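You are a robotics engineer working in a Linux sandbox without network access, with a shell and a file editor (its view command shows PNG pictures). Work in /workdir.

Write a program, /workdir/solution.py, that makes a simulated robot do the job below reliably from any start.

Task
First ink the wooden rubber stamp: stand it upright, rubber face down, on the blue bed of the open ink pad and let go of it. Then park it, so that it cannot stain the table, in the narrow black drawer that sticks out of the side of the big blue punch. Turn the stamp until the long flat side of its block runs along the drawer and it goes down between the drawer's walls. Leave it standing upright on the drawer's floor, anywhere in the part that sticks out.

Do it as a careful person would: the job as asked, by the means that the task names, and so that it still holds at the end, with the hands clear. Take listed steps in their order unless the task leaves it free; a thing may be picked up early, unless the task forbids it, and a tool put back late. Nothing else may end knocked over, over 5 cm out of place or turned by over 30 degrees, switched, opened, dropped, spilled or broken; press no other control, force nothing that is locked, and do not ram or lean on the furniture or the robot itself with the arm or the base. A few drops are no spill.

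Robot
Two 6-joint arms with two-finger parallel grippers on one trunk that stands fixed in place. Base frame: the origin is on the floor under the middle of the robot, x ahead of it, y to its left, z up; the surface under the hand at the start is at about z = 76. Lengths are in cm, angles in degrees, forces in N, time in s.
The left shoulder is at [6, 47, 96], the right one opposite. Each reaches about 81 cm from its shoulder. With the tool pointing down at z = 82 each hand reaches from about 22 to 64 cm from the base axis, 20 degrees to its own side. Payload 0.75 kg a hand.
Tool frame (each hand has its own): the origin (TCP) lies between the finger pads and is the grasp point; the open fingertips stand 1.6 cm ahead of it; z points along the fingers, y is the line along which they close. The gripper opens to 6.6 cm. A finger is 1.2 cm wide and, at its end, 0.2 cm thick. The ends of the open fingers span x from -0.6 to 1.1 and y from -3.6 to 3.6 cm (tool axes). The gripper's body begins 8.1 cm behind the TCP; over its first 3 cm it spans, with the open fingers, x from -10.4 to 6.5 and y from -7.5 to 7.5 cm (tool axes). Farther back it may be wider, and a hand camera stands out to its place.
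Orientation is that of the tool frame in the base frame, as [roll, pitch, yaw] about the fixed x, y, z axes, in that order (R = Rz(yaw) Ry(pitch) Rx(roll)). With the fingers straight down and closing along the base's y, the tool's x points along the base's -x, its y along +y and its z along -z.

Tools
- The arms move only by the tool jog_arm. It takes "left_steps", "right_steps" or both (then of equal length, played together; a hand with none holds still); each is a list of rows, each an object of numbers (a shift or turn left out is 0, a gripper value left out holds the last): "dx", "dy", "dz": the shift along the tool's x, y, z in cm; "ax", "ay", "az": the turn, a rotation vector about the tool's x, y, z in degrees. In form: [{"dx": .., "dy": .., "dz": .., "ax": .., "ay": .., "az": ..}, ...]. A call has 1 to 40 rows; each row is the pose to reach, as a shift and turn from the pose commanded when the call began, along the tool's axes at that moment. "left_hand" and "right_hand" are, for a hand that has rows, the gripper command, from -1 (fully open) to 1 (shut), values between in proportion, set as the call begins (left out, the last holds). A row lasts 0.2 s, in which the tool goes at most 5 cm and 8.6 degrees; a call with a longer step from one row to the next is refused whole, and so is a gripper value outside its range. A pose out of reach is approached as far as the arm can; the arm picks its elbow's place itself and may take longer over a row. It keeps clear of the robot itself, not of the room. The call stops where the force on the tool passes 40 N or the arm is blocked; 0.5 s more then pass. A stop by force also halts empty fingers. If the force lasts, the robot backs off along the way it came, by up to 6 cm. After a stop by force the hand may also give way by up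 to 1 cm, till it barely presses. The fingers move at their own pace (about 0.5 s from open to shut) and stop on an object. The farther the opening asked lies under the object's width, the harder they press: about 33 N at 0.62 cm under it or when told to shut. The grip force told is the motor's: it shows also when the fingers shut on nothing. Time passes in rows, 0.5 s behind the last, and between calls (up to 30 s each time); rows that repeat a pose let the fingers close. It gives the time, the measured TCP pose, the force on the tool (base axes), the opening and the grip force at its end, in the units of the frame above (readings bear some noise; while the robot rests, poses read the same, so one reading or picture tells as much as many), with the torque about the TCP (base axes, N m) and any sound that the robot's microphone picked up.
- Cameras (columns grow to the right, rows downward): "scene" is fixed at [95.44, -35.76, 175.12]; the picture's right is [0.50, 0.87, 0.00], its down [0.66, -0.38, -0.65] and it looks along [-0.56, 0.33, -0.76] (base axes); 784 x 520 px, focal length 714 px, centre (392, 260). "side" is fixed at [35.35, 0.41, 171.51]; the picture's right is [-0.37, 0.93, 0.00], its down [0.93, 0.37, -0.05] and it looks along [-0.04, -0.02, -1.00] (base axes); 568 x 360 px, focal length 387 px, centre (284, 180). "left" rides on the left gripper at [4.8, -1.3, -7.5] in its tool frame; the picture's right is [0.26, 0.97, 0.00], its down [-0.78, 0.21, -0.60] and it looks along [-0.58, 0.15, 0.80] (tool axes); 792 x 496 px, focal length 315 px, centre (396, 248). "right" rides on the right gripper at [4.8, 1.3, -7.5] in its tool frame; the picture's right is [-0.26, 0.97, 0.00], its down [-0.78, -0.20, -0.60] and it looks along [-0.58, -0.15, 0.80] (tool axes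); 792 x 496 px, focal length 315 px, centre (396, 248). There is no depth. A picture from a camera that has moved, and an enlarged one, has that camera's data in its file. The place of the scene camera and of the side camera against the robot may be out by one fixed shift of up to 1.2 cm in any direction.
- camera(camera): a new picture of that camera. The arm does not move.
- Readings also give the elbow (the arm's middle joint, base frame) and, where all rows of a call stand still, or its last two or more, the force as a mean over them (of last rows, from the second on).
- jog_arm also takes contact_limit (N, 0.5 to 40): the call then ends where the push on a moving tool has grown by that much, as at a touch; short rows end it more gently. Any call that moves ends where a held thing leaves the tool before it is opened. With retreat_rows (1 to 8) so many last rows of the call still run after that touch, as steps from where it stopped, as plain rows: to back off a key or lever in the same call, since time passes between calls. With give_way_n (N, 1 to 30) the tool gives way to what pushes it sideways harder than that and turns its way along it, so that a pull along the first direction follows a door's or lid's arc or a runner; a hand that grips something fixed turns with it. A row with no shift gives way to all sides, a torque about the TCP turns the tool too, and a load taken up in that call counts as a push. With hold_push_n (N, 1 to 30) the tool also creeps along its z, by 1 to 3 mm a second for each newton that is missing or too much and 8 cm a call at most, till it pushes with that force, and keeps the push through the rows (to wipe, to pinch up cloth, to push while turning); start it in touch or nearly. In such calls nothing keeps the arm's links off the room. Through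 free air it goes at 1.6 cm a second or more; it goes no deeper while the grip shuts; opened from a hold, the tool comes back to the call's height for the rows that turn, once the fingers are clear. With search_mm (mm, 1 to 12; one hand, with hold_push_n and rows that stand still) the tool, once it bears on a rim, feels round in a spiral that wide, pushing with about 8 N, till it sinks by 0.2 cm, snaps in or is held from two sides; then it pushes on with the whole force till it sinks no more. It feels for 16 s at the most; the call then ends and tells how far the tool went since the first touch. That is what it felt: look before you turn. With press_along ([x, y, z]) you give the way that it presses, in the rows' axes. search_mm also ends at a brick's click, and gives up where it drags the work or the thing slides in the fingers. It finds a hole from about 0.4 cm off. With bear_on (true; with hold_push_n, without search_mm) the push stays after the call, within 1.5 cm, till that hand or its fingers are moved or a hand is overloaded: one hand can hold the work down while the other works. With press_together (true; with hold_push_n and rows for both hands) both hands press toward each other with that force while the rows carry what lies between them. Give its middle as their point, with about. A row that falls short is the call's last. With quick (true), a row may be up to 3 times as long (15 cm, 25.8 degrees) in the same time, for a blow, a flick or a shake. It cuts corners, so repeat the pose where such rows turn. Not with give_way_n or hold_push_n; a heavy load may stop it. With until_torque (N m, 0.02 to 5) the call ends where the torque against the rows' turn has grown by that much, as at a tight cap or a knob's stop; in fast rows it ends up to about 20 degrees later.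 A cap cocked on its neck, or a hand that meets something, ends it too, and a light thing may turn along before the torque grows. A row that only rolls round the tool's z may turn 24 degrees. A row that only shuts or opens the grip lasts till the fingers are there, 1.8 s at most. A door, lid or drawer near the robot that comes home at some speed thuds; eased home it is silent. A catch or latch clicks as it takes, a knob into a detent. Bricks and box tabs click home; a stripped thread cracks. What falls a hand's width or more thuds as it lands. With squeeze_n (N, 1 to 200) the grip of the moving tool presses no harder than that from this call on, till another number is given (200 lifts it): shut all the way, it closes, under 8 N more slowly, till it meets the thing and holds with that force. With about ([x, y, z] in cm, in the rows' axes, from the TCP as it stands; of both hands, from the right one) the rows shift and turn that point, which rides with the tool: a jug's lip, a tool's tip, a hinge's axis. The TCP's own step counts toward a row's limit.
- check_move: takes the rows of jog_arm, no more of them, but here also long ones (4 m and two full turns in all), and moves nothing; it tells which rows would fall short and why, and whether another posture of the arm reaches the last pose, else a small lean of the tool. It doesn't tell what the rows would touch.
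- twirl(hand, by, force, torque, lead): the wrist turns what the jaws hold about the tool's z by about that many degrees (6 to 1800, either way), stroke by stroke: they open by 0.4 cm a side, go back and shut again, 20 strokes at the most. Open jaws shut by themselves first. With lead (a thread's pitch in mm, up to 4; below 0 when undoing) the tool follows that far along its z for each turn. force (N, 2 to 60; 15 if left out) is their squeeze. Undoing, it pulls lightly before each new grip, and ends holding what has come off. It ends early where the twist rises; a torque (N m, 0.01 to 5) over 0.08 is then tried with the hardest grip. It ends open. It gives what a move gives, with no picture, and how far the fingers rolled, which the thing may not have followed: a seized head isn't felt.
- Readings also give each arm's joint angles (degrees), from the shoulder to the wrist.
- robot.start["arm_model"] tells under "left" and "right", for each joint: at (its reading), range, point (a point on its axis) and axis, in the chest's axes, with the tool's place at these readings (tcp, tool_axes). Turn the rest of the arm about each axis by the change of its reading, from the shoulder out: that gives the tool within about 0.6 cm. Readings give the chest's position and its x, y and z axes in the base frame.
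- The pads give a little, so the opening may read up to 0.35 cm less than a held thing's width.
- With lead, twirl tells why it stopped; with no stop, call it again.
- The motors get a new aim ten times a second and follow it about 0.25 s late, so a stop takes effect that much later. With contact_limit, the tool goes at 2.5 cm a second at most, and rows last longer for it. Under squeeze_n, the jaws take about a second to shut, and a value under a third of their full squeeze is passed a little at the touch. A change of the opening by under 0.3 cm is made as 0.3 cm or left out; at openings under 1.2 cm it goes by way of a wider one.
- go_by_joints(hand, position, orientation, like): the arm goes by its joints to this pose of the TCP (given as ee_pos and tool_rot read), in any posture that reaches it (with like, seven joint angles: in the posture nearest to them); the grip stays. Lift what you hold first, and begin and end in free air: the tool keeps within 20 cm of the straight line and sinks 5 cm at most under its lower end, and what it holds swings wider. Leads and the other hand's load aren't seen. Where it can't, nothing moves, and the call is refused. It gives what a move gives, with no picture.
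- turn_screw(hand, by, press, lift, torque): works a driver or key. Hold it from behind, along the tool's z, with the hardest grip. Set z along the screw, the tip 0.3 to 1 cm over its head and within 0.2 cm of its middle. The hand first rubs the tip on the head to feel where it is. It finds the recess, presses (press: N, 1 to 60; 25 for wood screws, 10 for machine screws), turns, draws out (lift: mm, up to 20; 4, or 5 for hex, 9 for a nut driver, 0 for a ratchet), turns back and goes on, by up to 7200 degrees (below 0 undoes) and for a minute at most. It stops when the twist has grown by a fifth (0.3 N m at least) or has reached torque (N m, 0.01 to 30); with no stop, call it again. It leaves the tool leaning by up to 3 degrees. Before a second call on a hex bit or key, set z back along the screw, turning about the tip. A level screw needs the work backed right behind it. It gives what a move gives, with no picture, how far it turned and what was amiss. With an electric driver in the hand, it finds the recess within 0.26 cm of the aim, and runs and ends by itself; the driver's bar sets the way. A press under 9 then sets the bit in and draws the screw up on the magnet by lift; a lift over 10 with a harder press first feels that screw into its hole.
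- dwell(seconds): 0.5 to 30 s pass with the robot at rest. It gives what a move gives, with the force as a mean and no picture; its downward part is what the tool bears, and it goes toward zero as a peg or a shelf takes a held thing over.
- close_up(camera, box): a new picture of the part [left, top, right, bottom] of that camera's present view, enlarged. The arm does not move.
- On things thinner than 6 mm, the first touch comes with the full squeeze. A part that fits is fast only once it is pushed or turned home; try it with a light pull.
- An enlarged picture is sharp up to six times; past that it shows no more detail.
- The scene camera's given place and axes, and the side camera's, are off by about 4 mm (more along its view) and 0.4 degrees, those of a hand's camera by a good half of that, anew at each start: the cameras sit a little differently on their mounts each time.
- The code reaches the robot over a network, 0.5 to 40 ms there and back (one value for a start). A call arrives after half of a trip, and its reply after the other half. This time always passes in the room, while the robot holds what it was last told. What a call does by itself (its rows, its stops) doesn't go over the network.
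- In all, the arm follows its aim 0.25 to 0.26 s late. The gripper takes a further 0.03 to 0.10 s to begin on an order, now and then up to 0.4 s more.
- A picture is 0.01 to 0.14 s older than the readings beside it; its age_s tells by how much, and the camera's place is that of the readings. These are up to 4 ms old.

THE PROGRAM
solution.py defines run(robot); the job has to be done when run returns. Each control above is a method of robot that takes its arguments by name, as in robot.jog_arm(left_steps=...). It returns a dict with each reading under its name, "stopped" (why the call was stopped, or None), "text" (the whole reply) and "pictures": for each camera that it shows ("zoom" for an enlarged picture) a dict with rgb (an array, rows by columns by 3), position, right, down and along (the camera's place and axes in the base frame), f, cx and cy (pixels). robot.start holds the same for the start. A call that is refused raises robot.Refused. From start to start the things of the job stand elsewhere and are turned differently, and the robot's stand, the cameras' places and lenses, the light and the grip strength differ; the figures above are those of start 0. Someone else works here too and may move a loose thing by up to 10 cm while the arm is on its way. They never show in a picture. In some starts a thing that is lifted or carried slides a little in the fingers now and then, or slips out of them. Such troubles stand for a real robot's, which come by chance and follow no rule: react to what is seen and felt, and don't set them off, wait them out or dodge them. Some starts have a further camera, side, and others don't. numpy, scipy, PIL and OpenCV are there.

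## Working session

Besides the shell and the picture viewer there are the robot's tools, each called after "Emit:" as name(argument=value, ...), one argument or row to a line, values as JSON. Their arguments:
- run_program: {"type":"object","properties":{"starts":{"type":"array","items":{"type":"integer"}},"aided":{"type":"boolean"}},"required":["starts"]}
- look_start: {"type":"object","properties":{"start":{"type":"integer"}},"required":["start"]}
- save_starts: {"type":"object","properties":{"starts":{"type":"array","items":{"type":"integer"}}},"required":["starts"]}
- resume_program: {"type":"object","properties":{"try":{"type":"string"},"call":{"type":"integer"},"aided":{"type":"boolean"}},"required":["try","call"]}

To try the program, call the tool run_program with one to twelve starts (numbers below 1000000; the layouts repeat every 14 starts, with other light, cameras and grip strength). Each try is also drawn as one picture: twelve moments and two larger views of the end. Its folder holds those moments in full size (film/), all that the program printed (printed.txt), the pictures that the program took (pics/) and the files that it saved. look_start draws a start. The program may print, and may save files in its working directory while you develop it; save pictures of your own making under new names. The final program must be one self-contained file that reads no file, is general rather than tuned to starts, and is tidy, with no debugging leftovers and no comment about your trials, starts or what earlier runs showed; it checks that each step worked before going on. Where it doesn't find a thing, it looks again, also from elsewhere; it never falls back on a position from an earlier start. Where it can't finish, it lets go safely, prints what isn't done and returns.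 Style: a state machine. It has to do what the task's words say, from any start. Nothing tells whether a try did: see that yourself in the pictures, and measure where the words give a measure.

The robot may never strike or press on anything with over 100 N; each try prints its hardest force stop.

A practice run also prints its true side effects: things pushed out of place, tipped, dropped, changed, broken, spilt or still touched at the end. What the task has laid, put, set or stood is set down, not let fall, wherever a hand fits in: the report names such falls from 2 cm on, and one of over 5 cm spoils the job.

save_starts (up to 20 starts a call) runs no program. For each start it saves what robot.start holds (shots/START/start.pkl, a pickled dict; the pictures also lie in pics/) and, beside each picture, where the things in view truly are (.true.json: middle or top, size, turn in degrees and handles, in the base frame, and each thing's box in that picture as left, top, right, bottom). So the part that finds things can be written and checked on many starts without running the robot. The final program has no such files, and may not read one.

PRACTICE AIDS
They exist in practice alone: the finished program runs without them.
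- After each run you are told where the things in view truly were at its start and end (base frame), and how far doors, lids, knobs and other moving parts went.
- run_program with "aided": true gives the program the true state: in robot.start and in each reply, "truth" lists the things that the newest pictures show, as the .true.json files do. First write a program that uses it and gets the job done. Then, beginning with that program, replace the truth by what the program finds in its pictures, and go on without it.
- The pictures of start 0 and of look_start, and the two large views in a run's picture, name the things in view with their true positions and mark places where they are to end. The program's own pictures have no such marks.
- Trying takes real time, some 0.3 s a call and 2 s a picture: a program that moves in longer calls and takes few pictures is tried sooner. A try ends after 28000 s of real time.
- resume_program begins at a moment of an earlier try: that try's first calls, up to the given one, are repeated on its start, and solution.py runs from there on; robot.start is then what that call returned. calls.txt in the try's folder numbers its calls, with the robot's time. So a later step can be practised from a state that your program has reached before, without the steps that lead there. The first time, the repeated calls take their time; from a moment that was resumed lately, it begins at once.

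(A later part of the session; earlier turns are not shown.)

```bash
cd /workdir; mkdir -p dev view; cat > dev/common.py <<'E'
import pickle, json, glob, os, numpy as np, cv2
def load(s):
    d=pickle.load(open(f'/workdir/shots/{s}/start.pkl','rb'))
    T={}
    for f in glob.glob(f'/workdir/shots/{s}/pics/*.true.json'):
        for t in json.load(open(f))['things']:
            n=t['name']+('_top' if 'top' in t else '')
            T.setdefault(n,t)
    return d,T
def mosaic(ims,cols,w=None):
    h=max(i.shape[0] for i in ims); ww=max(i.shape[1] for i in ims)
    rows=(len(ims)+cols-1)//cols
    M=np.zeros((rows*h,cols*ww,3),np.uint8)
    for k,i in enumerate(ims):
        M[k//cols*h:k//cols*h+i.shape[0],k%cols*ww:k%cols*ww+i.shape[1]]=i
    if w: M=cv2.resize(M,(w,int(M.shape[0]*w/M.shape[1])),interpolation=cv2.INTER_AREA)
    return M
def save(n,rgb): cv2.imwrite('/workdir/view/'+n,np.ascontiguousarray(rgb[...,::-1]))
def label(im,t):
    im=np.ascontiguousarray(im).copy(); cv2.putText(im,str(t),(5,22),0,0.8,(255,255,0),2); return im
E
cd dev; python3 -c "
from common import *
ims=[]
for s in range(20):
    d,T=load(s)
    print(s,list(d['pictures']),d['left_ee_pos'],d['right_ee_pos'],d['chest position'], d['pictures']['scene']['position'],d['pictures']['scene']['f'],d['pictures']['left']['f'],d['pictures']['scene']['rgb'].shape,d['pictures']['left']['rgb'].shape)
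    for n in ['rubber stamp','ink pad_top','ink pad','punch drawer_top','chad drawer','coil punch','coil roller','punch lever']:
        t=T.get(n)
        print('    ',n,t and {k:v for k,v in t.items() if k in('centre','top','size','yaw','now','handles','foot_top_z','tilt')})
    print('    ',[n for n in T])
    ims.append(label(d['pictures']['scene']['rgb'],s))
for k in range(0,20,4): save(f'scenes{k}.png',mosaic(ims[k:k+4],2))
"
```

```text
0 ['scene', 'right', 'left', 'side'] [39.53, 13.57, 97.08] [32.78, -13.36, 100.66] [-0.01, -0.01, 95.99] [ 95.44 -35.76 175.12] 714.3 315.4 (520, 784, 3) (496, 792, 3)
     rubber stamp {'centre': [39.0, -12.0, 79.9], 'size': [6.2, 3.2, 7.8], 'yaw': -90.0, 'tilt': 0, 'foot_top_z': [76.0, 83.8], 'handles': [[39.0, -12.0, 82.1]]}
     ink pad_top {'top': [28.5, 0.0, 77.4], 'size': [9.6, 5.8], 'yaw': -9.0}
     ink pad {'centre': [29.1, 3.6, 76.8], 'size': [11.0, 14.4, 1.6], 'yaw': -9.0, 'tilt': 0, 'foot_top_z': [76.0, 77.6]}
     punch drawer_top {'top': [54.2, 18.4, 77.8], 'size': [33.4, 6.2], 'yaw': -90.0}
     chad drawer {'centre': [54.2, 16.9, 78.2], 'handles': [[54.2, -1.0, 78.8]], 'now': 12.0}
     coil punch {'centre': [50.0, 31.0, 81.6], 'size': [36.0, 32.0, 11.2], 'yaw': -90.0, 'tilt': 0, 'foot_top_z': [76.0, 87.2]}
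     coil roller {'centre': [64.0, -18.0, 81.6], 'size': [32.0, 22.0, 11.2], 'yaw': -90.0, 'tilt': 0, 'foot_top_z': [76.0, 87.2]}
     punch lever {'centre': [60.0, 31.0, 101.9], 'handles': [[60.0, 31.0, 108.0]], 'now': -0.0}
     ['rubber stamp', 'ink pad_top', 'punch drawer_top', 'chad drawer', 'ink pad', 'sponge', 'punch lever', 'coil punch', 'upper rubber roller', 'lower rubber roller', 'coil roller', 'roller switch']
1 ['scene', 'right', 'left', 'side'] [36.68, 20.12, 100.15] [33.39, -11.82, 100.4] [0.0, 0.01, 96.01] [ 84.58 -19.99 140.6 ] 651.4 315.4 (520, 784, 3) (496, 792, 3)
     rubber stamp {'centre': [39.0, -7.0, 79.9], 'size': [6.2, 3.2, 7.8], 'yaw': -90.0, 'tilt': 0, 'foot_top_z': [76.0, 83.8], 'handles': [[39.0, -7.0, 82.1]]}
     ink pad_top {'top': [27.9, 9.7, 77.4], 'size': [9.6, 5.8], 'yaw': -128.0}
     ink pad {'centre': [30.8, 7.5, 76.8], 'size': [11.0, 14.4, 1.6], 'yaw': -128.0, 'tilt': 0, 'foot_top_z': [76.0, 77.6]}
     punch drawer_top {'top': [54.2, 23.4, 77.8], 'size': [33.4, 6.2], 'yaw': -90.0}
     chad drawer {'centre': [54.2, 21.9, 78.2], 'handles': [[54.2, 4.1, 78.8]], 'now': 12.0}
     coil punch {'centre': [50.0, 36.0, 81.6], 'size': [36.0, 32.0, 11.2], 'yaw': -90.0, 'tilt': 0, 'foot_top_z': [76.0, 87.2]}
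     coil roller {'centre': [64.0, -13.0, 81.6], 'size': [32.0, 22.0, 11.2], 'yaw': -90.0, 'tilt': 0, 'foot_top_z': [76.0, 87.2]}
     punch lever {'centre': [60.0, 36.0, 101.9], 'handles': [[60.0, 36.0, 108.0]], 'now': -0.0}
     ['rubber stamp', 'ink pad_top', 'punch drawer_top', 'sponge', 'ink pad', 'chad drawer', 'punch lever', 'coil punch', 'upper rubber roller', 'lower rubber roller', 'coil roller', 'roller switch']
2 ['scene', 'right', 'left', 'side'] [27.68, 8.57, 105.24] [32.12, -14.95, 105.43] [0.0, -0.01, 95.99] [ 94.44  29.63 133.73] 714.3 315.4 (520, 784, 3) (496, 792, 3)
     rubber stamp {'centre': [39.0, -17.0, 79.9], 'size': [6.2, 3.2, 7.8], 'yaw': -90.0, 'tilt': 0, 'foot_top_z': [76.0, 83.8], 'handles': [[39.0, -17.0, 82.1]]}
     ink pad_top {'top': [32.1, -0.7, 77.4], 'size': [9.6, 5.8], 'yaw': -136.0}
     ink pad {'centre': [34.6, -3.3, 76.8], 'size': [11.0, 14.4, 1.6], 'yaw': -136.0, 'tilt': 0, 'foot_top_z': [76.0, 77.6]}
     punch drawer_top {'top': [54.2, 13.4, 77.8], 'size': [33.4, 6.2], 'yaw': -90.0}
     chad drawer {'centre': [54.2, 11.9, 78.2], 'handles': [[54.2, -6.0, 78.8]], 'now': 12.0}
     coil punch {'centre': [50.0, 26.0, 81.6], 'size': [36.0, 32.0, 11.2], 'yaw': -90.0, 'tilt': 0, 'foot_top_z': [76.0, 87.2]}
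     coil roller {'centre': [64.0, -23.0, 81.6], 'size': [32.0, 22.0, 11.2], 'yaw': -90.0, 'tilt': 0, 'foot_top_z': [76.0, 87.2]}
     punch lever {'centre': [60.0, 26.0, 101.9], 'handles': [[60.0, 26.0, 108.0]], 'now': -0.0}
     ['rubber stamp', 'ink pad_top', 'punch drawer_top', 'ink pad', 'sponge', 'punch lever', 'upper rubber roller', 'chad drawer', 'coil punch', 'lower rubber roller', 'coil roller']
3 ['scene', 'right', 'left', 'side'] [27.52, 9.26, 106.51] [26.87, -10.85, 106.21] [-0.0, -0.0, 95.99] [ 89.02   3.19 146.74] 679.9 315.4 (520, 784, 3) (496, 792, 3)
     rubber stamp {'centre': [39.0, -12.0, 79.9], 'size': [6.2, 3.2, 7.8], 'yaw': -90.0, 'tilt': 0, 'foot_top_z': [76.0, 83.8], 'handles': [[39.0, -12.0, 82.1]]}
     ink pad_top {'top': [34.0, 2.7, 77.4], 'size': [9.6, 5.8], 'yaw': 89.0}
     ink pad {'centre': [30.4, 2.8, 76.8], 'size': [11.0, 14.4, 1.6], 'yaw': 89.0, 'tilt': 0, 'foot_top_z': [76.0, 77.6]}
     punch drawer_top {'top': [54.2, 18.4, 77.8], 'size': [33.4, 6.2], 'yaw': -90.0}
     chad drawer {'centre': [54.2, 16.9, 78.2], 'handles': [[54.2, -1.0, 78.8]], 'now': 12.0}
     coil punch {'centre': [50.0, 31.0, 81.6], 'size': [36.0, 32.0, 11.2], 'yaw': -90.0, 'tilt': 0, 'foot_top_z': [76.0, 87.2]}
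     coil roller None
     punch lever {'centre': [60.0, 31.0, 101.9], 'handles': [[60.0, 31.0, 108.0]], 'now': -0.0}
     ['rubber stamp', 'ink pad_top', 'punch drawer_top', 'ink pad', 'sponge', 'punch lever', 'chad drawer', 'upper rubber roller', 'coil punch', 'lower rubber roller']
4 ['scene', 'right', 'left', 'side'] [36.35, 20.69, 99.92] [39.37, -14.14, 96.44] [-0.01, 0.0, 96.0] [-24.05  56.18 135.16] 714.3 315.4 (520, 784, 3) (496, 792, 3)
     rubber stamp {'centre': [39.0, -7.0, 79.9], 'size': [6.2, 3.2, 7.8], 'yaw': -90.0, 'tilt': 0, 'foot_top_z': [76.0, 83.8], 'handles': [[39.0, -7.0, 82.1]]}
     ink pad_top {'top': [27.4, 7.0, 77.4], 'size': [9.6, 5.8], 'yaw': -164.0}
     ink pad {'centre': [28.4, 3.5, 76.8], 'size': [11.0, 14.4, 1.6], 'yaw': -164.0, 'tilt': 0, 'foot_top_z': [76.0, 77.6]}
     punch drawer_top {'top': [54.2, 23.4, 77.8], 'size': [33.4, 6.2], 'yaw': -90.0}
     chad drawer {'centre': [54.2, 21.9, 78.2], 'handles': [[54.2, 4.1, 78.8]], 'now': 12.0}
     coil punch {'centre': [50.0, 36.0, 81.6], 'size': [36.0, 32.0, 11.2], 'yaw': -90.0, 'tilt': 0, 'foot_top_z': [76.0, 87.2]}
     coil roller {'centre': [64.0, -13.0, 81.6], 'size': [32.0, 22.0, 11.2], 'yaw': -90.0, 'tilt': 0, 'foot_top_z': [76.0, 87.2]}
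     punch lever {'centre': [60.0, 36.0, 101.9], 'handles': [[60.0, 36.0, 108.0]], 'now': -0.0}
     ['rubber stamp', 'ink pad_top', 'punch drawer_top', 'sponge', 'upper rubber roller', 'lower rubber roller', 'chad drawer', 'punch lever', 'ink pad', 'coil punch', 'coil roller', 'roller switch']
5 ['scene', 'right', 'left', 'side'] [34.46, 23.73, 102.43] [34.0, -9.65, 97.22] [-0.0, -0.01, 95.99] [ 92.1  -32.81 181.43] 714.3 315.4 (520, 784, 3) (496, 792, 3)
     rubber stamp {'centre': [44.0, -7.0, 79.9], 'size': [6.2, 3.2, 7.8], 'yaw': -90.0, 'tilt': 0, 'foot_top_z': [76.0, 83.8], 'handles': [[44.0, -7.0, 82.1]]}
     ink pad_top {'top': [44.8, 10.0, 77.4], 'size': [9.6, 5.8], 'yaw': 109.0}
     ink pad {'centre': [41.4, 8.8, 76.8], 'size': [11.0, 14.4, 1.6], 'yaw': 109.0, 'tilt': 0, 'foot_top_z': [76.0, 77.6]}
     punch drawer_top {'top': [59.2, 23.4, 77.8], 'size': [33.4, 6.2], 'yaw': -90.0}
     chad drawer {'centre': [59.2, 21.9, 78.2], 'handles': [[59.2, 4.0, 78.8]], 'now': 12.0}
     coil punch {'centre': [55.0, 36.0, 81.6], 'size': [36.0, 32.0, 11.2], 'yaw': -90.0, 'tilt': 0, 'foot_top_z': [76.0, 87.2]}
     coil roller {'centre': [69.0, -13.0, 81.6], 'size': [32.0, 22.0, 11.2], 'yaw': -90.0, 'tilt': 0, 'foot_top_z': [76.0, 87.2]}
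     punch lever {'centre': [65.0, 36.0, 101.9], 'handles': [[65.0, 36.0, 108.0]], 'now': -0.0}
     ['rubber stamp', 'ink pad_top', 'punch drawer_top', 'sponge', 'ink pad', 'punch lever', 'coil punch', 'chad drawer', 'upper rubber roller', 'lower rubber roller', 'coil roller', 'roller switch']
6 ['scene', 'right', 'left', 'side'] [18.78, 47.03, 91.47] [18.75, -47.01, 91.31] [-0.02, 0.08, 96.0] [ 79.19 -44.77 161.8 ] 664.2 315.4 (520, 784, 3) (496, 792, 3)
     rubber stamp {'centre': [22.6, -39.6, 79.9], 'size': [6.2, 3.2, 7.8], 'yaw': -135.0, 'tilt': 0, 'foot_top_z': [76.0, 83.8], 'handles': [[22.6, -39.6, 82.1]]}
     ink pad_top {'top': [29.3, -22.1, 77.4], 'size': [9.6, 5.8], 'yaw': 147.0}
     ink pad {'centre': [27.3, -25.2, 76.8], 'size': [11.0, 14.4, 1.6], 'yaw': 147.0, 'tilt': 0, 'foot_top_z': [76.0, 77.6]}
     punch drawer_top {'top': [54.9, -28.8, 77.8], 'size': [33.4, 6.2], 'yaw': -135.0}
     chad drawer {'centre': [53.8, -29.9, 78.2], 'handles': [[41.2, -42.5, 78.8]], 'now': 12.0}
     coil punch None
     coil roller {'centre': [36.1, -61.5, 81.6], 'size': [32.0, 22.0, 11.2], 'yaw': -135.0, 'tilt': 0, 'foot_top_z': [76.0, 87.2]}
     punch lever None
     ['rubber stamp', 'ink pad_top', 'punch drawer_top', 'upper rubber roller', 'lower rubber roller', 'coil roller', 'ink pad', 'roller switch', 'chad drawer']
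7 ['scene', 'right', 'left', 'side'] [41.12, 19.59, 98.25] [33.3, -12.01, 101.89] [0.01, -0.01, 96.0] [ 94.35  -6.88 136.31] 642.6 315.4 (520, 784, 3) (496, 792, 3)
     rubber stamp {'centre': [39.0, -7.0, 79.9], 'size': [6.2, 3.2, 7.8], 'yaw': -90.0, 'tilt': 0, 'foot_top_z': [76.0, 83.8], 'handles': [[39.0, -7.0, 82.1]]}
     ink pad_top {'top': [26.6, 2.0, 77.4], 'size': [9.6, 5.8], 'yaw': -3.0}
     ink pad {'centre': [26.8, 5.6, 76.8], 'size': [11.0, 14.4, 1.6], 'yaw': -3.0, 'tilt': 0, 'foot_top_z': [76.0, 77.6]}
     punch drawer_top {'top': [54.2, 23.4, 77.8], 'size': [33.4, 6.2], 'yaw': -90.0}
     chad drawer {'centre': [54.2, 21.9, 78.2], 'handles': [[54.2, 4.1, 78.8]], 'now': 12.0}
     coil punch {'centre': [50.0, 36.0, 81.6], 'size': [36.0, 32.0, 11.2], 'yaw': -90.0, 'tilt': 0, 'foot_top_z': [76.0, 87.2]}
     coil roller {'centre': [64.0, -13.0, 81.6], 'size': [32.0, 22.0, 11.2], 'yaw': -90.0, 'tilt': 0, 'foot_top_z': [76.0, 87.2]}
     punch lever {'centre': [60.0, 36.0, 101.9], 'handles': [[60.0, 36.0, 108.0]], 'now': -0.0}
     ['rubber stamp', 'ink pad_top', 'punch drawer_top', 'chad drawer', 'punch lever', 'sponge', 'coil punch', 'ink pad', 'upper rubber roller', 'lower rubber roller', 'coil roller', 'roller switch']
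8 ['scene', 'right', 'left', 'side'] [37.39, 18.62, 96.22] [33.62, -11.19, 101.64] [0.01, 0.0, 96.0] [ 40.86 -52.54 132.5 ] 714.3 315.4 (520, 784, 3) (496, 792, 3)
     rubber stamp {'centre': [39.0, -7.0, 79.9], 'size': [6.2, 3.2, 7.8], 'yaw': -90.0, 'tilt': 0, 'foot_top_z': [76.0, 83.8], 'handles': [[39.0, -7.0, 82.1]]}
     ink pad_top {'top': [40.0, 10.7, 77.4], 'size': [9.6, 5.8], 'yaw': -150.0}
     ink pad {'centre': [41.8, 7.6, 76.8], 'size': [11.0, 14.4, 1.6], 'yaw': -150.0, 'tilt': 0, 'foot_top_z': [76.0, 77.6]}
     punch drawer_top {'top': [54.2, 23.4, 77.8], 'size': [33.4, 6.2], 'yaw': -90.0}
     chad drawer {'centre': [54.2, 21.9, 78.2], 'handles': [[54.2, 4.1, 78.8]], 'now': 12.0}
     coil punch {'centre': [50.0, 36.0, 81.6], 'size': [36.0, 32.0, 11.2], 'yaw': -90.0, 'tilt': 0, 'foot_top_z': [76.0, 87.2]}
     coil roller {'centre': [64.0, -13.0, 81.6], 'size': [32.0, 22.0, 11.2], 'yaw': -90.0, 'tilt': 0, 'foot_top_z': [76.0, 87.2]}
     punch lever {'centre': [60.0, 36.0, 101.9], 'handles': [[60.0, 36.0, 108.0]], 'now': -0.0}
     ['rubber stamp', 'ink pad_top', 'punch drawer_top', 'ink pad', 'chad drawer', 'sponge', 'coil punch', 'punch lever', 'upper rubber roller', 'lower rubber roller', 'coil roller', 'roller switch']
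9 ['scene', 'right', 'left', 'side'] [37.48, 18.64, 99.52] [31.41, -16.4, 104.28] [0.0, 0.0, 96.01] [113.26 -18.22 167.98] 714.3 315.4 (520, 784, 3) (496, 792, 3)
     rubber stamp {'centre': [39.0, -12.0, 79.9], 'size': [6.2, 3.2, 7.8], 'yaw': -90.0, 'tilt': 0, 'foot_top_z': [76.0, 83.8], 'handles': [[39.0, -12.0, 82.1]]}
     ink pad_top {'top': [31.9, -0.3, 77.4], 'size': [9.6, 5.8], 'yaw': 51.0}
     ink pad {'centre': [29.1, 2.0, 76.8], 'size': [11.0, 14.4, 1.6], 'yaw': 51.0, 'tilt': 0, 'foot_top_z': [76.0, 77.6]}
     punch drawer_top {'top': [54.2, 18.4, 77.8], 'size': [33.4, 6.2], 'yaw': -90.0}
     chad drawer {'centre': [54.2, 16.9, 78.2], 'handles': [[54.2, -0.9, 78.8]], 'now': 12.0}
     coil punch {'centre': [50.0, 31.0, 81.6], 'size': [36.0, 32.0, 11.2], 'yaw': -90.0, 'tilt': 0, 'foot_top_z': [76.0, 87.2]}
     coil roller {'centre': [64.0, -18.0, 81.6], 'size': [32.0, 22.0, 11.2], 'yaw': -90.0, 'tilt': 0, 'foot_top_z': [76.0, 87.2]}
     punch lever {'centre': [60.0, 31.0, 101.9], 'handles': [[60.0, 31.0, 108.0]], 'now': -0.0}
     ['rubber stamp', 'ink pad_top', 'punch drawer_top', 'punch lever', 'chad drawer', 'coil punch', 'sponge', 'ink pad', 'upper rubber roller', 'lower rubber roller', 'coil roller', 'roller switch']
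10 ['scene', 'right', 'left', 'side'] [33.03, 12.72, 103.55] [37.54, -18.37, 101.31] [0.01, -0.0, 96.0] [ 76.14 -39.5  142.92] 714.3 315.4 (520, 784, 3) (496, 792, 3)
     rubber stamp {'centre': [44.0, -12.0, 79.9], 'size': [6.2, 3.2, 7.8], 'yaw': -90.0, 'tilt': 0, 'foot_top_z': [76.0, 83.8], 'handles': [[44.0, -12.0, 82.1]]}
     ink pad_top {'top': [47.6, 5.2, 77.4], 'size': [9.6, 5.8], 'yaw': 108.0}
     ink pad {'centre': [44.1, 4.1, 76.8], 'size': [11.0, 14.4, 1.6], 'yaw': 108.0, 'tilt': 0, 'foot_top_z': [76.0, 77.6]}
     punch drawer_top {'top': [59.2, 18.4, 77.8], 'size': [33.4, 6.2], 'yaw': -90.0}
     chad drawer {'centre': [59.2, 16.9, 78.2], 'handles': [[59.2, -1.0, 78.8]], 'now': 12.0}
     coil punch {'centre': [55.0, 31.0, 81.6], 'size': [36.0, 32.0, 11.2], 'yaw': -90.0, 'tilt': 0, 'foot_top_z': [76.0, 87.2]}
     coil roller {'centre': [69.0, -18.0, 81.6], 'size': [32.0, 22.0, 11.2], 'yaw': -90.0, 'tilt': 0, 'foot_top_z': [76.0, 87.2]}
     punch lever {'centre': [65.0, 31.0, 101.9], 'handles': [[65.0, 31.0, 108.0]], 'now': -0.0}
     ['rubber stamp', 'ink pad_top', 'punch drawer_top', 'sponge', 'ink pad', 'upper rubber roller', 'lower rubber roller', 'chad drawer', 'punch lever', 'coil punch', 'coil roller', 'roller switch']
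11 ['scene', 'right', 'left', 'side'] [31.92, 15.3, 104.49] [37.7, -18.07, 100.34] [-0.0, -0.01, 96.01] [ 92.15   6.33 144.97] 649.9 315.4 (520, 784, 3) (496, 792, 3)
     rubber stamp {'centre': [39.0, -12.0, 79.9], 'size': [6.2, 3.2, 7.8], 'yaw': -90.0, 'tilt': 0, 'foot_top_z': [76.0, 83.8], 'handles': [[39.0, -12.0, 82.1]]}
     ink pad_top {'top': [32.2, -1.3, 77.4], 'size': [9.6, 5.8], 'yaw': 28.0}
     ink pad {'centre': [30.5, 1.9, 76.8], 'size': [11.0, 14.4, 1.6], 'yaw': 28.0, 'tilt': 0, 'foot_top_z': [76.0, 77.6]}
     punch drawer_top {'top': [54.2, 18.4, 77.8], 'size': [33.4, 6.2], 'yaw': -90.0}
     chad drawer {'centre': [54.2, 16.9, 78.2], 'handles': [[54.2, -1.0, 78.8]], 'now': 12.0}
     coil punch {'centre': [50.0, 31.0, 81.6], 'size': [36.0, 32.0, 11.2], 'yaw': -90.0, 'tilt': 0, 'foot_top_z': [76.0, 87.2]}
     coil roller {'centre': [64.0, -18.0, 81.6], 'size': [32.0, 22.0, 11.2], 'yaw': -90.0, 'tilt': 0, 'foot_top_z': [76.0, 87.2]}
     punch lever {'centre': [60.0, 31.0, 101.9], 'handles': [[60.0, 31.0, 108.0]], 'now': -0.0}
     ['rubber stamp', 'ink pad_top', 'punch drawer_top', 'sponge', 'upper rubber roller', 'ink pad', 'lower rubber roller', 'punch lever', 'chad drawer', 'coil punch', 'coil roller', 'roller switch']
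12 ['scene', 'right', 'left', 'side'] [32.63, 13.64, 98.9] [33.27, -12.16, 102.04] [0.01, -0.01, 96.01] [ 68.58 -44.12 136.46] 714.3 315.4 (520, 784, 3) (496, 792, 3)
     rubber stamp {'centre': [39.0, -12.0, 79.9], 'size': [6.2, 3.2, 7.8], 'yaw': -90.0, 'tilt': 0, 'foot_top_z': [76.0, 83.8], 'handles': [[39.0, -12.0, 82.1]]}
     ink pad_top {'top': [31.6, 4.0, 77.4], 'size': [9.6, 5.8], 'yaw': 176.0}
     ink pad {'centre': [31.4, 0.4, 76.8], 'size': [11.0, 14.4, 1.6], 'yaw': 176.0, 'tilt': 0, 'foot_top_z': [76.0, 77.6]}
     punch drawer_top {'top': [54.2, 18.4, 77.8], 'size': [33.4, 6.2], 'yaw': -90.0}
     chad drawer {'centre': [54.2, 16.9, 78.2], 'handles': [[54.2, -1.0, 78.8]], 'now': 12.0}
     coil punch {'centre': [50.0, 31.0, 81.6], 'size': [36.0, 32.0, 11.2], 'yaw': -90.0, 'tilt': 0, 'foot_top_z': [76.0, 87.2]}
     coil roller {'centre': [64.0, -18.0, 81.6], 'size': [32.0, 22.0, 11.2], 'yaw': -90.0, 'tilt': 0, 'foot_top_z': [76.0, 87.2]}
     punch lever {'centre': [60.0, 31.0, 101.9], 'handles': [[60.0, 31.0, 108.0]], 'now': -0.0}
     ['rubber stamp', 'ink pad_top', 'punch drawer_top', 'ink pad', 'sponge', 'chad drawer', 'coil punch', 'punch lever', 'upper rubber roller', 'lower rubber roller', 'coil roller', 'roller switch']
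13 ['scene', 'right', 'left', 'side'] [36.25, 20.87, 98.72] [33.03, -12.86, 104.71] [-0.0, -0.0, 96.0] [ 70.61 -11.73 157.59] 679.7 315.4 (520, 784, 3) (496, 792, 3)
     rubber stamp {'centre': [39.0, -7.0, 79.9], 'size': [6.2, 3.2, 7.8], 'yaw': -90.0, 'tilt': 0, 'foot_top_z': [76.0, 83.8], 'handles': [[39.0, -7.0, 82.1]]}
     ink pad_top {'top': [32.0, 9.7, 77.4], 'size': [9.6, 5.8], 'yaw': -113.0}
     ink pad {'centre': [35.3, 8.3, 76.8], 'size': [11.0, 14.4, 1.6], 'yaw': -113.0, 'tilt': 0, 'foot_top_z': [76.0, 77.6]}
     punch drawer_top {'top': [54.2, 23.4, 77.8], 'size': [33.4, 6.2], 'yaw': -90.0}
     chad drawer {'centre': [54.2, 21.9, 78.2], 'handles': [[54.2, 4.0, 78.8]], 'now': 12.0}
     coil punch {'centre': [50.0, 36.0, 81.6], 'size': [36.0, 32.0, 11.2], 'yaw': -90.0, 'tilt': 0, 'foot_top_z': [76.0, 87.2]}
     coil roller {'centre': [64.0, -13.0, 81.6], 'size': [32.0, 22.0, 11.2], 'yaw': -90.0, 'tilt': 0, 'foot_top_z': [76.0, 87.2]}
     punch lever {'centre': [60.0, 36.0, 101.9], 'handles': [[60.0, 36.0, 108.0]], 'now': -0.0}
     ['rubber stamp', 'ink pad_top', 'punch drawer_top', 'ink pad', 'chad drawer', 'punch lever', 'sponge', 'coil punch', 'upper rubber roller', 'lower rubber roller', 'coil roller', 'roller switch']
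14 ['scene', 'right', 'left', 'side'] [32.91, 12.99, 101.66] [32.35, -14.46, 104.95] [0.0, -0.01, 96.01] [ 90.03 -15.52 138.7 ] 632.8 315.4 (520, 784, 3) (496, 792, 3)
     rubber stamp {'centre': [39.0, -12.0, 79.9], 'size': [6.2, 3.2, 7.8], 'yaw': -90.0, 'tilt': 0, 'foot_top_z': [76.0, 83.8], 'handles': [[39.0, -12.0, 82.1]]}
     ink pad_top {'top': [28.5, 0.0, 77.4], 'size': [9.6, 5.8], 'yaw': -9.0}
     ink pad {'centre': [29.1, 3.6, 76.8], 'size': [11.0, 14.4, 1.6], 'yaw': -9.0, 'tilt': 0, 'foot_top_z': [76.0, 77.6]}
     punch drawer_top {'top': [54.2, 18.4, 77.8], 'size': [33.4, 6.2], 'yaw': -90.0}
     chad drawer {'centre': [54.2, 16.9, 78.2], 'handles': [[54.2, -1.0, 78.8]], 'now': 12.0}
     coil punch {'centre': [50.0, 31.0, 81.6], 'size': [36.0, 32.0, 11.2], 'yaw': -90.0, 'tilt': 0, 'foot_top_z': [76.0, 87.2]}
     coil roller {'centre': [64.0, -18.0, 81.6], 'size': [32.0, 22.0, 11.2], 'yaw': -90.0, 'tilt': 0, 'foot_top_z': [76.0, 87.2]}
     punch lever {'centre': [60.0, 31.0, 101.9], 'handles': [[60.0, 31.0, 108.0]], 'now': -0.0}
     ['rubber stamp', 'ink pad_top', 'punch drawer_top', 'ink pad', 'sponge', 'chad drawer', 'punch lever', 'coil punch', 'upper rubber roller', 'lower rubber roller', 'coil roller', 'roller switch']
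15 ['scene', 'right', 'left', 'side'] [40.28, 28.55, 96.76] [39.22, -14.39, 96.66] [-0.01, -0.0, 96.01] [116.56  15.78 170.25] 714.3 315.4 (520, 784, 3) (496, 792, 3)
     rubber stamp {'centre': [39.0, -7.0, 79.9], 'size': [6.2, 3.2, 7.8], 'yaw': -90.0, 'tilt': 0, 'foot_top_z': [76.0, 83.8], 'handles': [[39.0, -7.0, 82.1]]}
     ink pad_top {'top': [27.9, 9.7, 77.4], 'size': [9.6, 5.8], 'yaw': -128.0}
     ink pad {'centre': [30.8, 7.5, 76.8], 'size': [11.0, 14.4, 1.6], 'yaw': -128.0, 'tilt': 0, 'foot_top_z': [76.0, 77.6]}
     punch drawer_top {'top': [54.2, 23.4, 77.8], 'size': [33.4, 6.2], 'yaw': -90.0}
     chad drawer {'centre': [54.2, 21.9, 78.2], 'handles': [[54.2, 4.1, 78.8]], 'now': 12.0}
     coil punch {'centre': [50.0, 36.0, 81.6], 'size': [36.0, 32.0, 11.2], 'yaw': -90.0, 'tilt': 0, 'foot_top_z': [76.0, 87.2]}
     coil roller {'centre': [64.0, -13.0, 81.6], 'size': [32.0, 22.0, 11.2], 'yaw': -90.0, 'tilt': 0, 'foot_top_z': [76.0, 87.2]}
     punch lever {'centre': [60.0, 36.0, 101.9], 'handles': [[60.0, 36.0, 108.0]], 'now': -0.0}
     ['rubber stamp', 'ink pad_top', 'punch drawer_top', 'punch lever', 'coil punch', 'sponge', 'chad drawer', 'upper rubber roller', 'lower rubber roller', 'ink pad', 'coil roller', 'roller switch']
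16 ['scene', 'right', 'left', 'side'] [33.62, 11.16, 103.99] [37.02, -19.47, 100.95] [-0.01, 0.01, 96.0] [ 76.06 -15.62 154.48] 607.6 315.4 (520, 784, 3) (496, 792, 3)
     rubber stamp {'centre': [39.0, -17.0, 79.9], 'size': [6.2, 3.2, 7.8], 'yaw': -90.0, 'tilt': 0, 'foot_top_z': [76.0, 83.8], 'handles': [[39.0, -17.0, 82.1]]}
     ink pad_top {'top': [32.1, -0.7, 77.4], 'size': [9.6, 5.8], 'yaw': -136.0}
     ink pad {'centre': [34.6, -3.3, 76.8], 'size': [11.0, 14.4, 1.6], 'yaw': -136.0, 'tilt': 0, 'foot_top_z': [76.0, 77.6]}
     punch drawer_top {'top': [54.2, 13.4, 77.8], 'size': [33.4, 6.2], 'yaw': -90.0}
     chad drawer {'centre': [54.2, 11.9, 78.2], 'handles': [[54.2, -6.0, 78.8]], 'now': 12.0}
     coil punch {'centre': [50.0, 26.0, 81.6], 'size': [36.0, 32.0, 11.2], 'yaw': -90.0, 'tilt': 0, 'foot_top_z': [76.0, 87.2]}
     coil roller {'centre': [64.0, -23.0, 81.6], 'size': [32.0, 22.0, 11.2], 'yaw': -90.0, 'tilt': 0, 'foot_top_z': [76.0, 87.2]}
     punch lever {'centre': [60.0, 26.0, 101.9], 'handles': [[60.0, 26.0, 108.0]], 'now': -0.0}
     ['rubber stamp', 'ink pad_top', 'punch drawer_top', 'sponge', 'upper rubber roller', 'punch lever', 'ink pad', 'lower rubber roller', 'chad drawer', 'coil punch', 'coil roller', 'roller switch']
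17 ['scene', 'right', 'left', 'side'] [39.97, 20.78, 96.15] [33.53, -11.41, 105.16] [0.02, -0.02, 95.99] [ 74.07  32.03 155.36] 714.3 315.4 (520, 784, 3) (496, 792, 3)
     rubber stamp {'centre': [39.0, -12.0, 79.9], 'size': [6.2, 3.2, 7.8], 'yaw': -90.0, 'tilt': 0, 'foot_top_z': [76.0, 83.8], 'handles': [[39.0, -12.0, 82.1]]}
     ink pad_top {'top': [34.0, 2.7, 77.4], 'size': [9.6, 5.8], 'yaw': 89.0}
     ink pad {'centre': [30.4, 2.8, 76.8], 'size': [11.0, 14.4, 1.6], 'yaw': 89.0, 'tilt': 0, 'foot_top_z': [76.0, 77.6]}
     punch drawer_top {'top': [54.2, 18.4, 77.8], 'size': [33.4, 6.2], 'yaw': -90.0}
     chad drawer {'centre': [54.2, 16.9, 78.2], 'handles': [[54.2, -0.9, 78.8]], 'now': 12.0}
     coil punch {'centre': [50.0, 31.0, 81.6], 'size': [36.0, 32.0, 11.2], 'yaw': -90.0, 'tilt': 0, 'foot_top_z': [76.0, 87.2]}
     coil roller {'centre': [64.0, -18.0, 81.6], 'size': [32.0, 22.0, 11.2], 'yaw': -90.0, 'tilt': 0, 'foot_top_z': [76.0, 87.2]}
     punch lever {'centre': [60.0, 31.0, 101.9], 'handles': [[60.0, 31.0, 108.0]], 'now': -0.0}
     ['rubber stamp', 'ink pad_top', 'punch drawer_top', 'coil punch', 'punch lever', 'chad drawer', 'ink pad', 'sponge', 'upper rubber roller', 'lower rubber roller', 'coil roller', 'roller switch']
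18 ['scene', 'right', 'left', 'side'] [32.06, 14.98, 100.77] [33.76, -10.65, 99.29] [-0.01, -0.01, 96.01] [ 85.2    5.   149.72] 592.5 315.4 (520, 784, 3) (496, 792, 3)
     rubber stamp {'centre': [39.0, -7.0, 79.9], 'size': [6.2, 3.2, 7.8], 'yaw': -90.0, 'tilt': 0, 'foot_top_z': [76.0, 83.8], 'handles': [[39.0, -7.0, 82.1]]}
     ink pad_top {'top': [27.4, 7.0, 77.4], 'size': [9.6, 5.8], 'yaw': -165.0}
     ink pad {'centre': [28.4, 3.5, 76.8], 'size': [11.0, 14.4, 1.6], 'yaw': -165.0, 'tilt': 0, 'foot_top_z': [76.0, 77.6]}
     punch drawer_top {'top': [54.2, 23.4, 77.8], 'size': [33.4, 6.2], 'yaw': -90.0}
     chad drawer {'centre': [54.2, 21.9, 78.2], 'handles': [[54.2, 4.0, 78.8]], 'now': 12.0}
     coil punch {'centre': [50.0, 36.0, 81.6], 'size': [36.0, 32.0, 11.2], 'yaw': -90.0, 'tilt': 0, 'foot_top_z': [76.0, 87.2]}
     coil roller {'centre': [64.0, -13.0, 81.6], 'size': [32.0, 22.0, 11.2], 'yaw': -90.0, 'tilt': 0, 'foot_top_z': [76.0, 87.2]}
     punch lever {'centre': [60.0, 36.0, 101.9], 'handles': [[60.0, 36.0, 108.0]], 'now': -0.0}
     ['rubber stamp', 'ink pad_top', 'punch drawer_top', 'sponge', 'ink pad', 'upper rubber roller', 'chad drawer', 'lower rubber roller', 'punch lever', 'coil punch', 'coil roller', 'roller switch']
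19 ['scene', 'right', 'left', 'side'] [38.84, 21.49, 97.5] [33.18, -12.3, 104.97] [-0.02, -0.0, 96.01] [ 83.55 -25.36 144.57] 714.3 315.4 (520, 784, 3) (496, 792, 3)
     rubber stamp {'centre': [44.0, -7.0, 79.9], 'size': [6.2, 3.2, 7.8], 'yaw': -90.0, 'tilt': 0, 'foot_top_z': [76.0, 83.8], 'handles': [[44.0, -7.0, 82.1]]}
     ink pad_top {'top': [44.8, 10.0, 77.4], 'size': [9.6, 5.8], 'yaw': 109.0}
     ink pad {'centre': [41.4, 8.8, 76.8], 'size': [11.0, 14.4, 1.6], 'yaw': 109.0, 'tilt': 0, 'foot_top_z': [76.0, 77.6]}
     punch drawer_top {'top': [59.2, 23.4, 77.8], 'size': [33.4, 6.2], 'yaw': -90.0}
     chad drawer {'centre': [59.2, 21.9, 78.2], 'handles': [[59.2, 4.1, 78.8]], 'now': 12.0}
     coil punch {'centre': [55.0, 36.0, 81.6], 'size': [36.0, 32.0, 11.2], 'yaw': -90.0, 'tilt': 0, 'foot_top_z': [76.0, 87.2]}
     coil roller None
     punch lever {'centre': [65.0, 36.0, 101.9], 'handles': [[65.0, 36.0, 108.0]], 'now': -0.0}
     ['rubber stamp', 'ink pad_top', 'punch drawer_top', 'ink pad', 'chad drawer', 'coil punch', 'sponge', 'punch lever', 'upper rubber roller', 'lower rubber roller']
```

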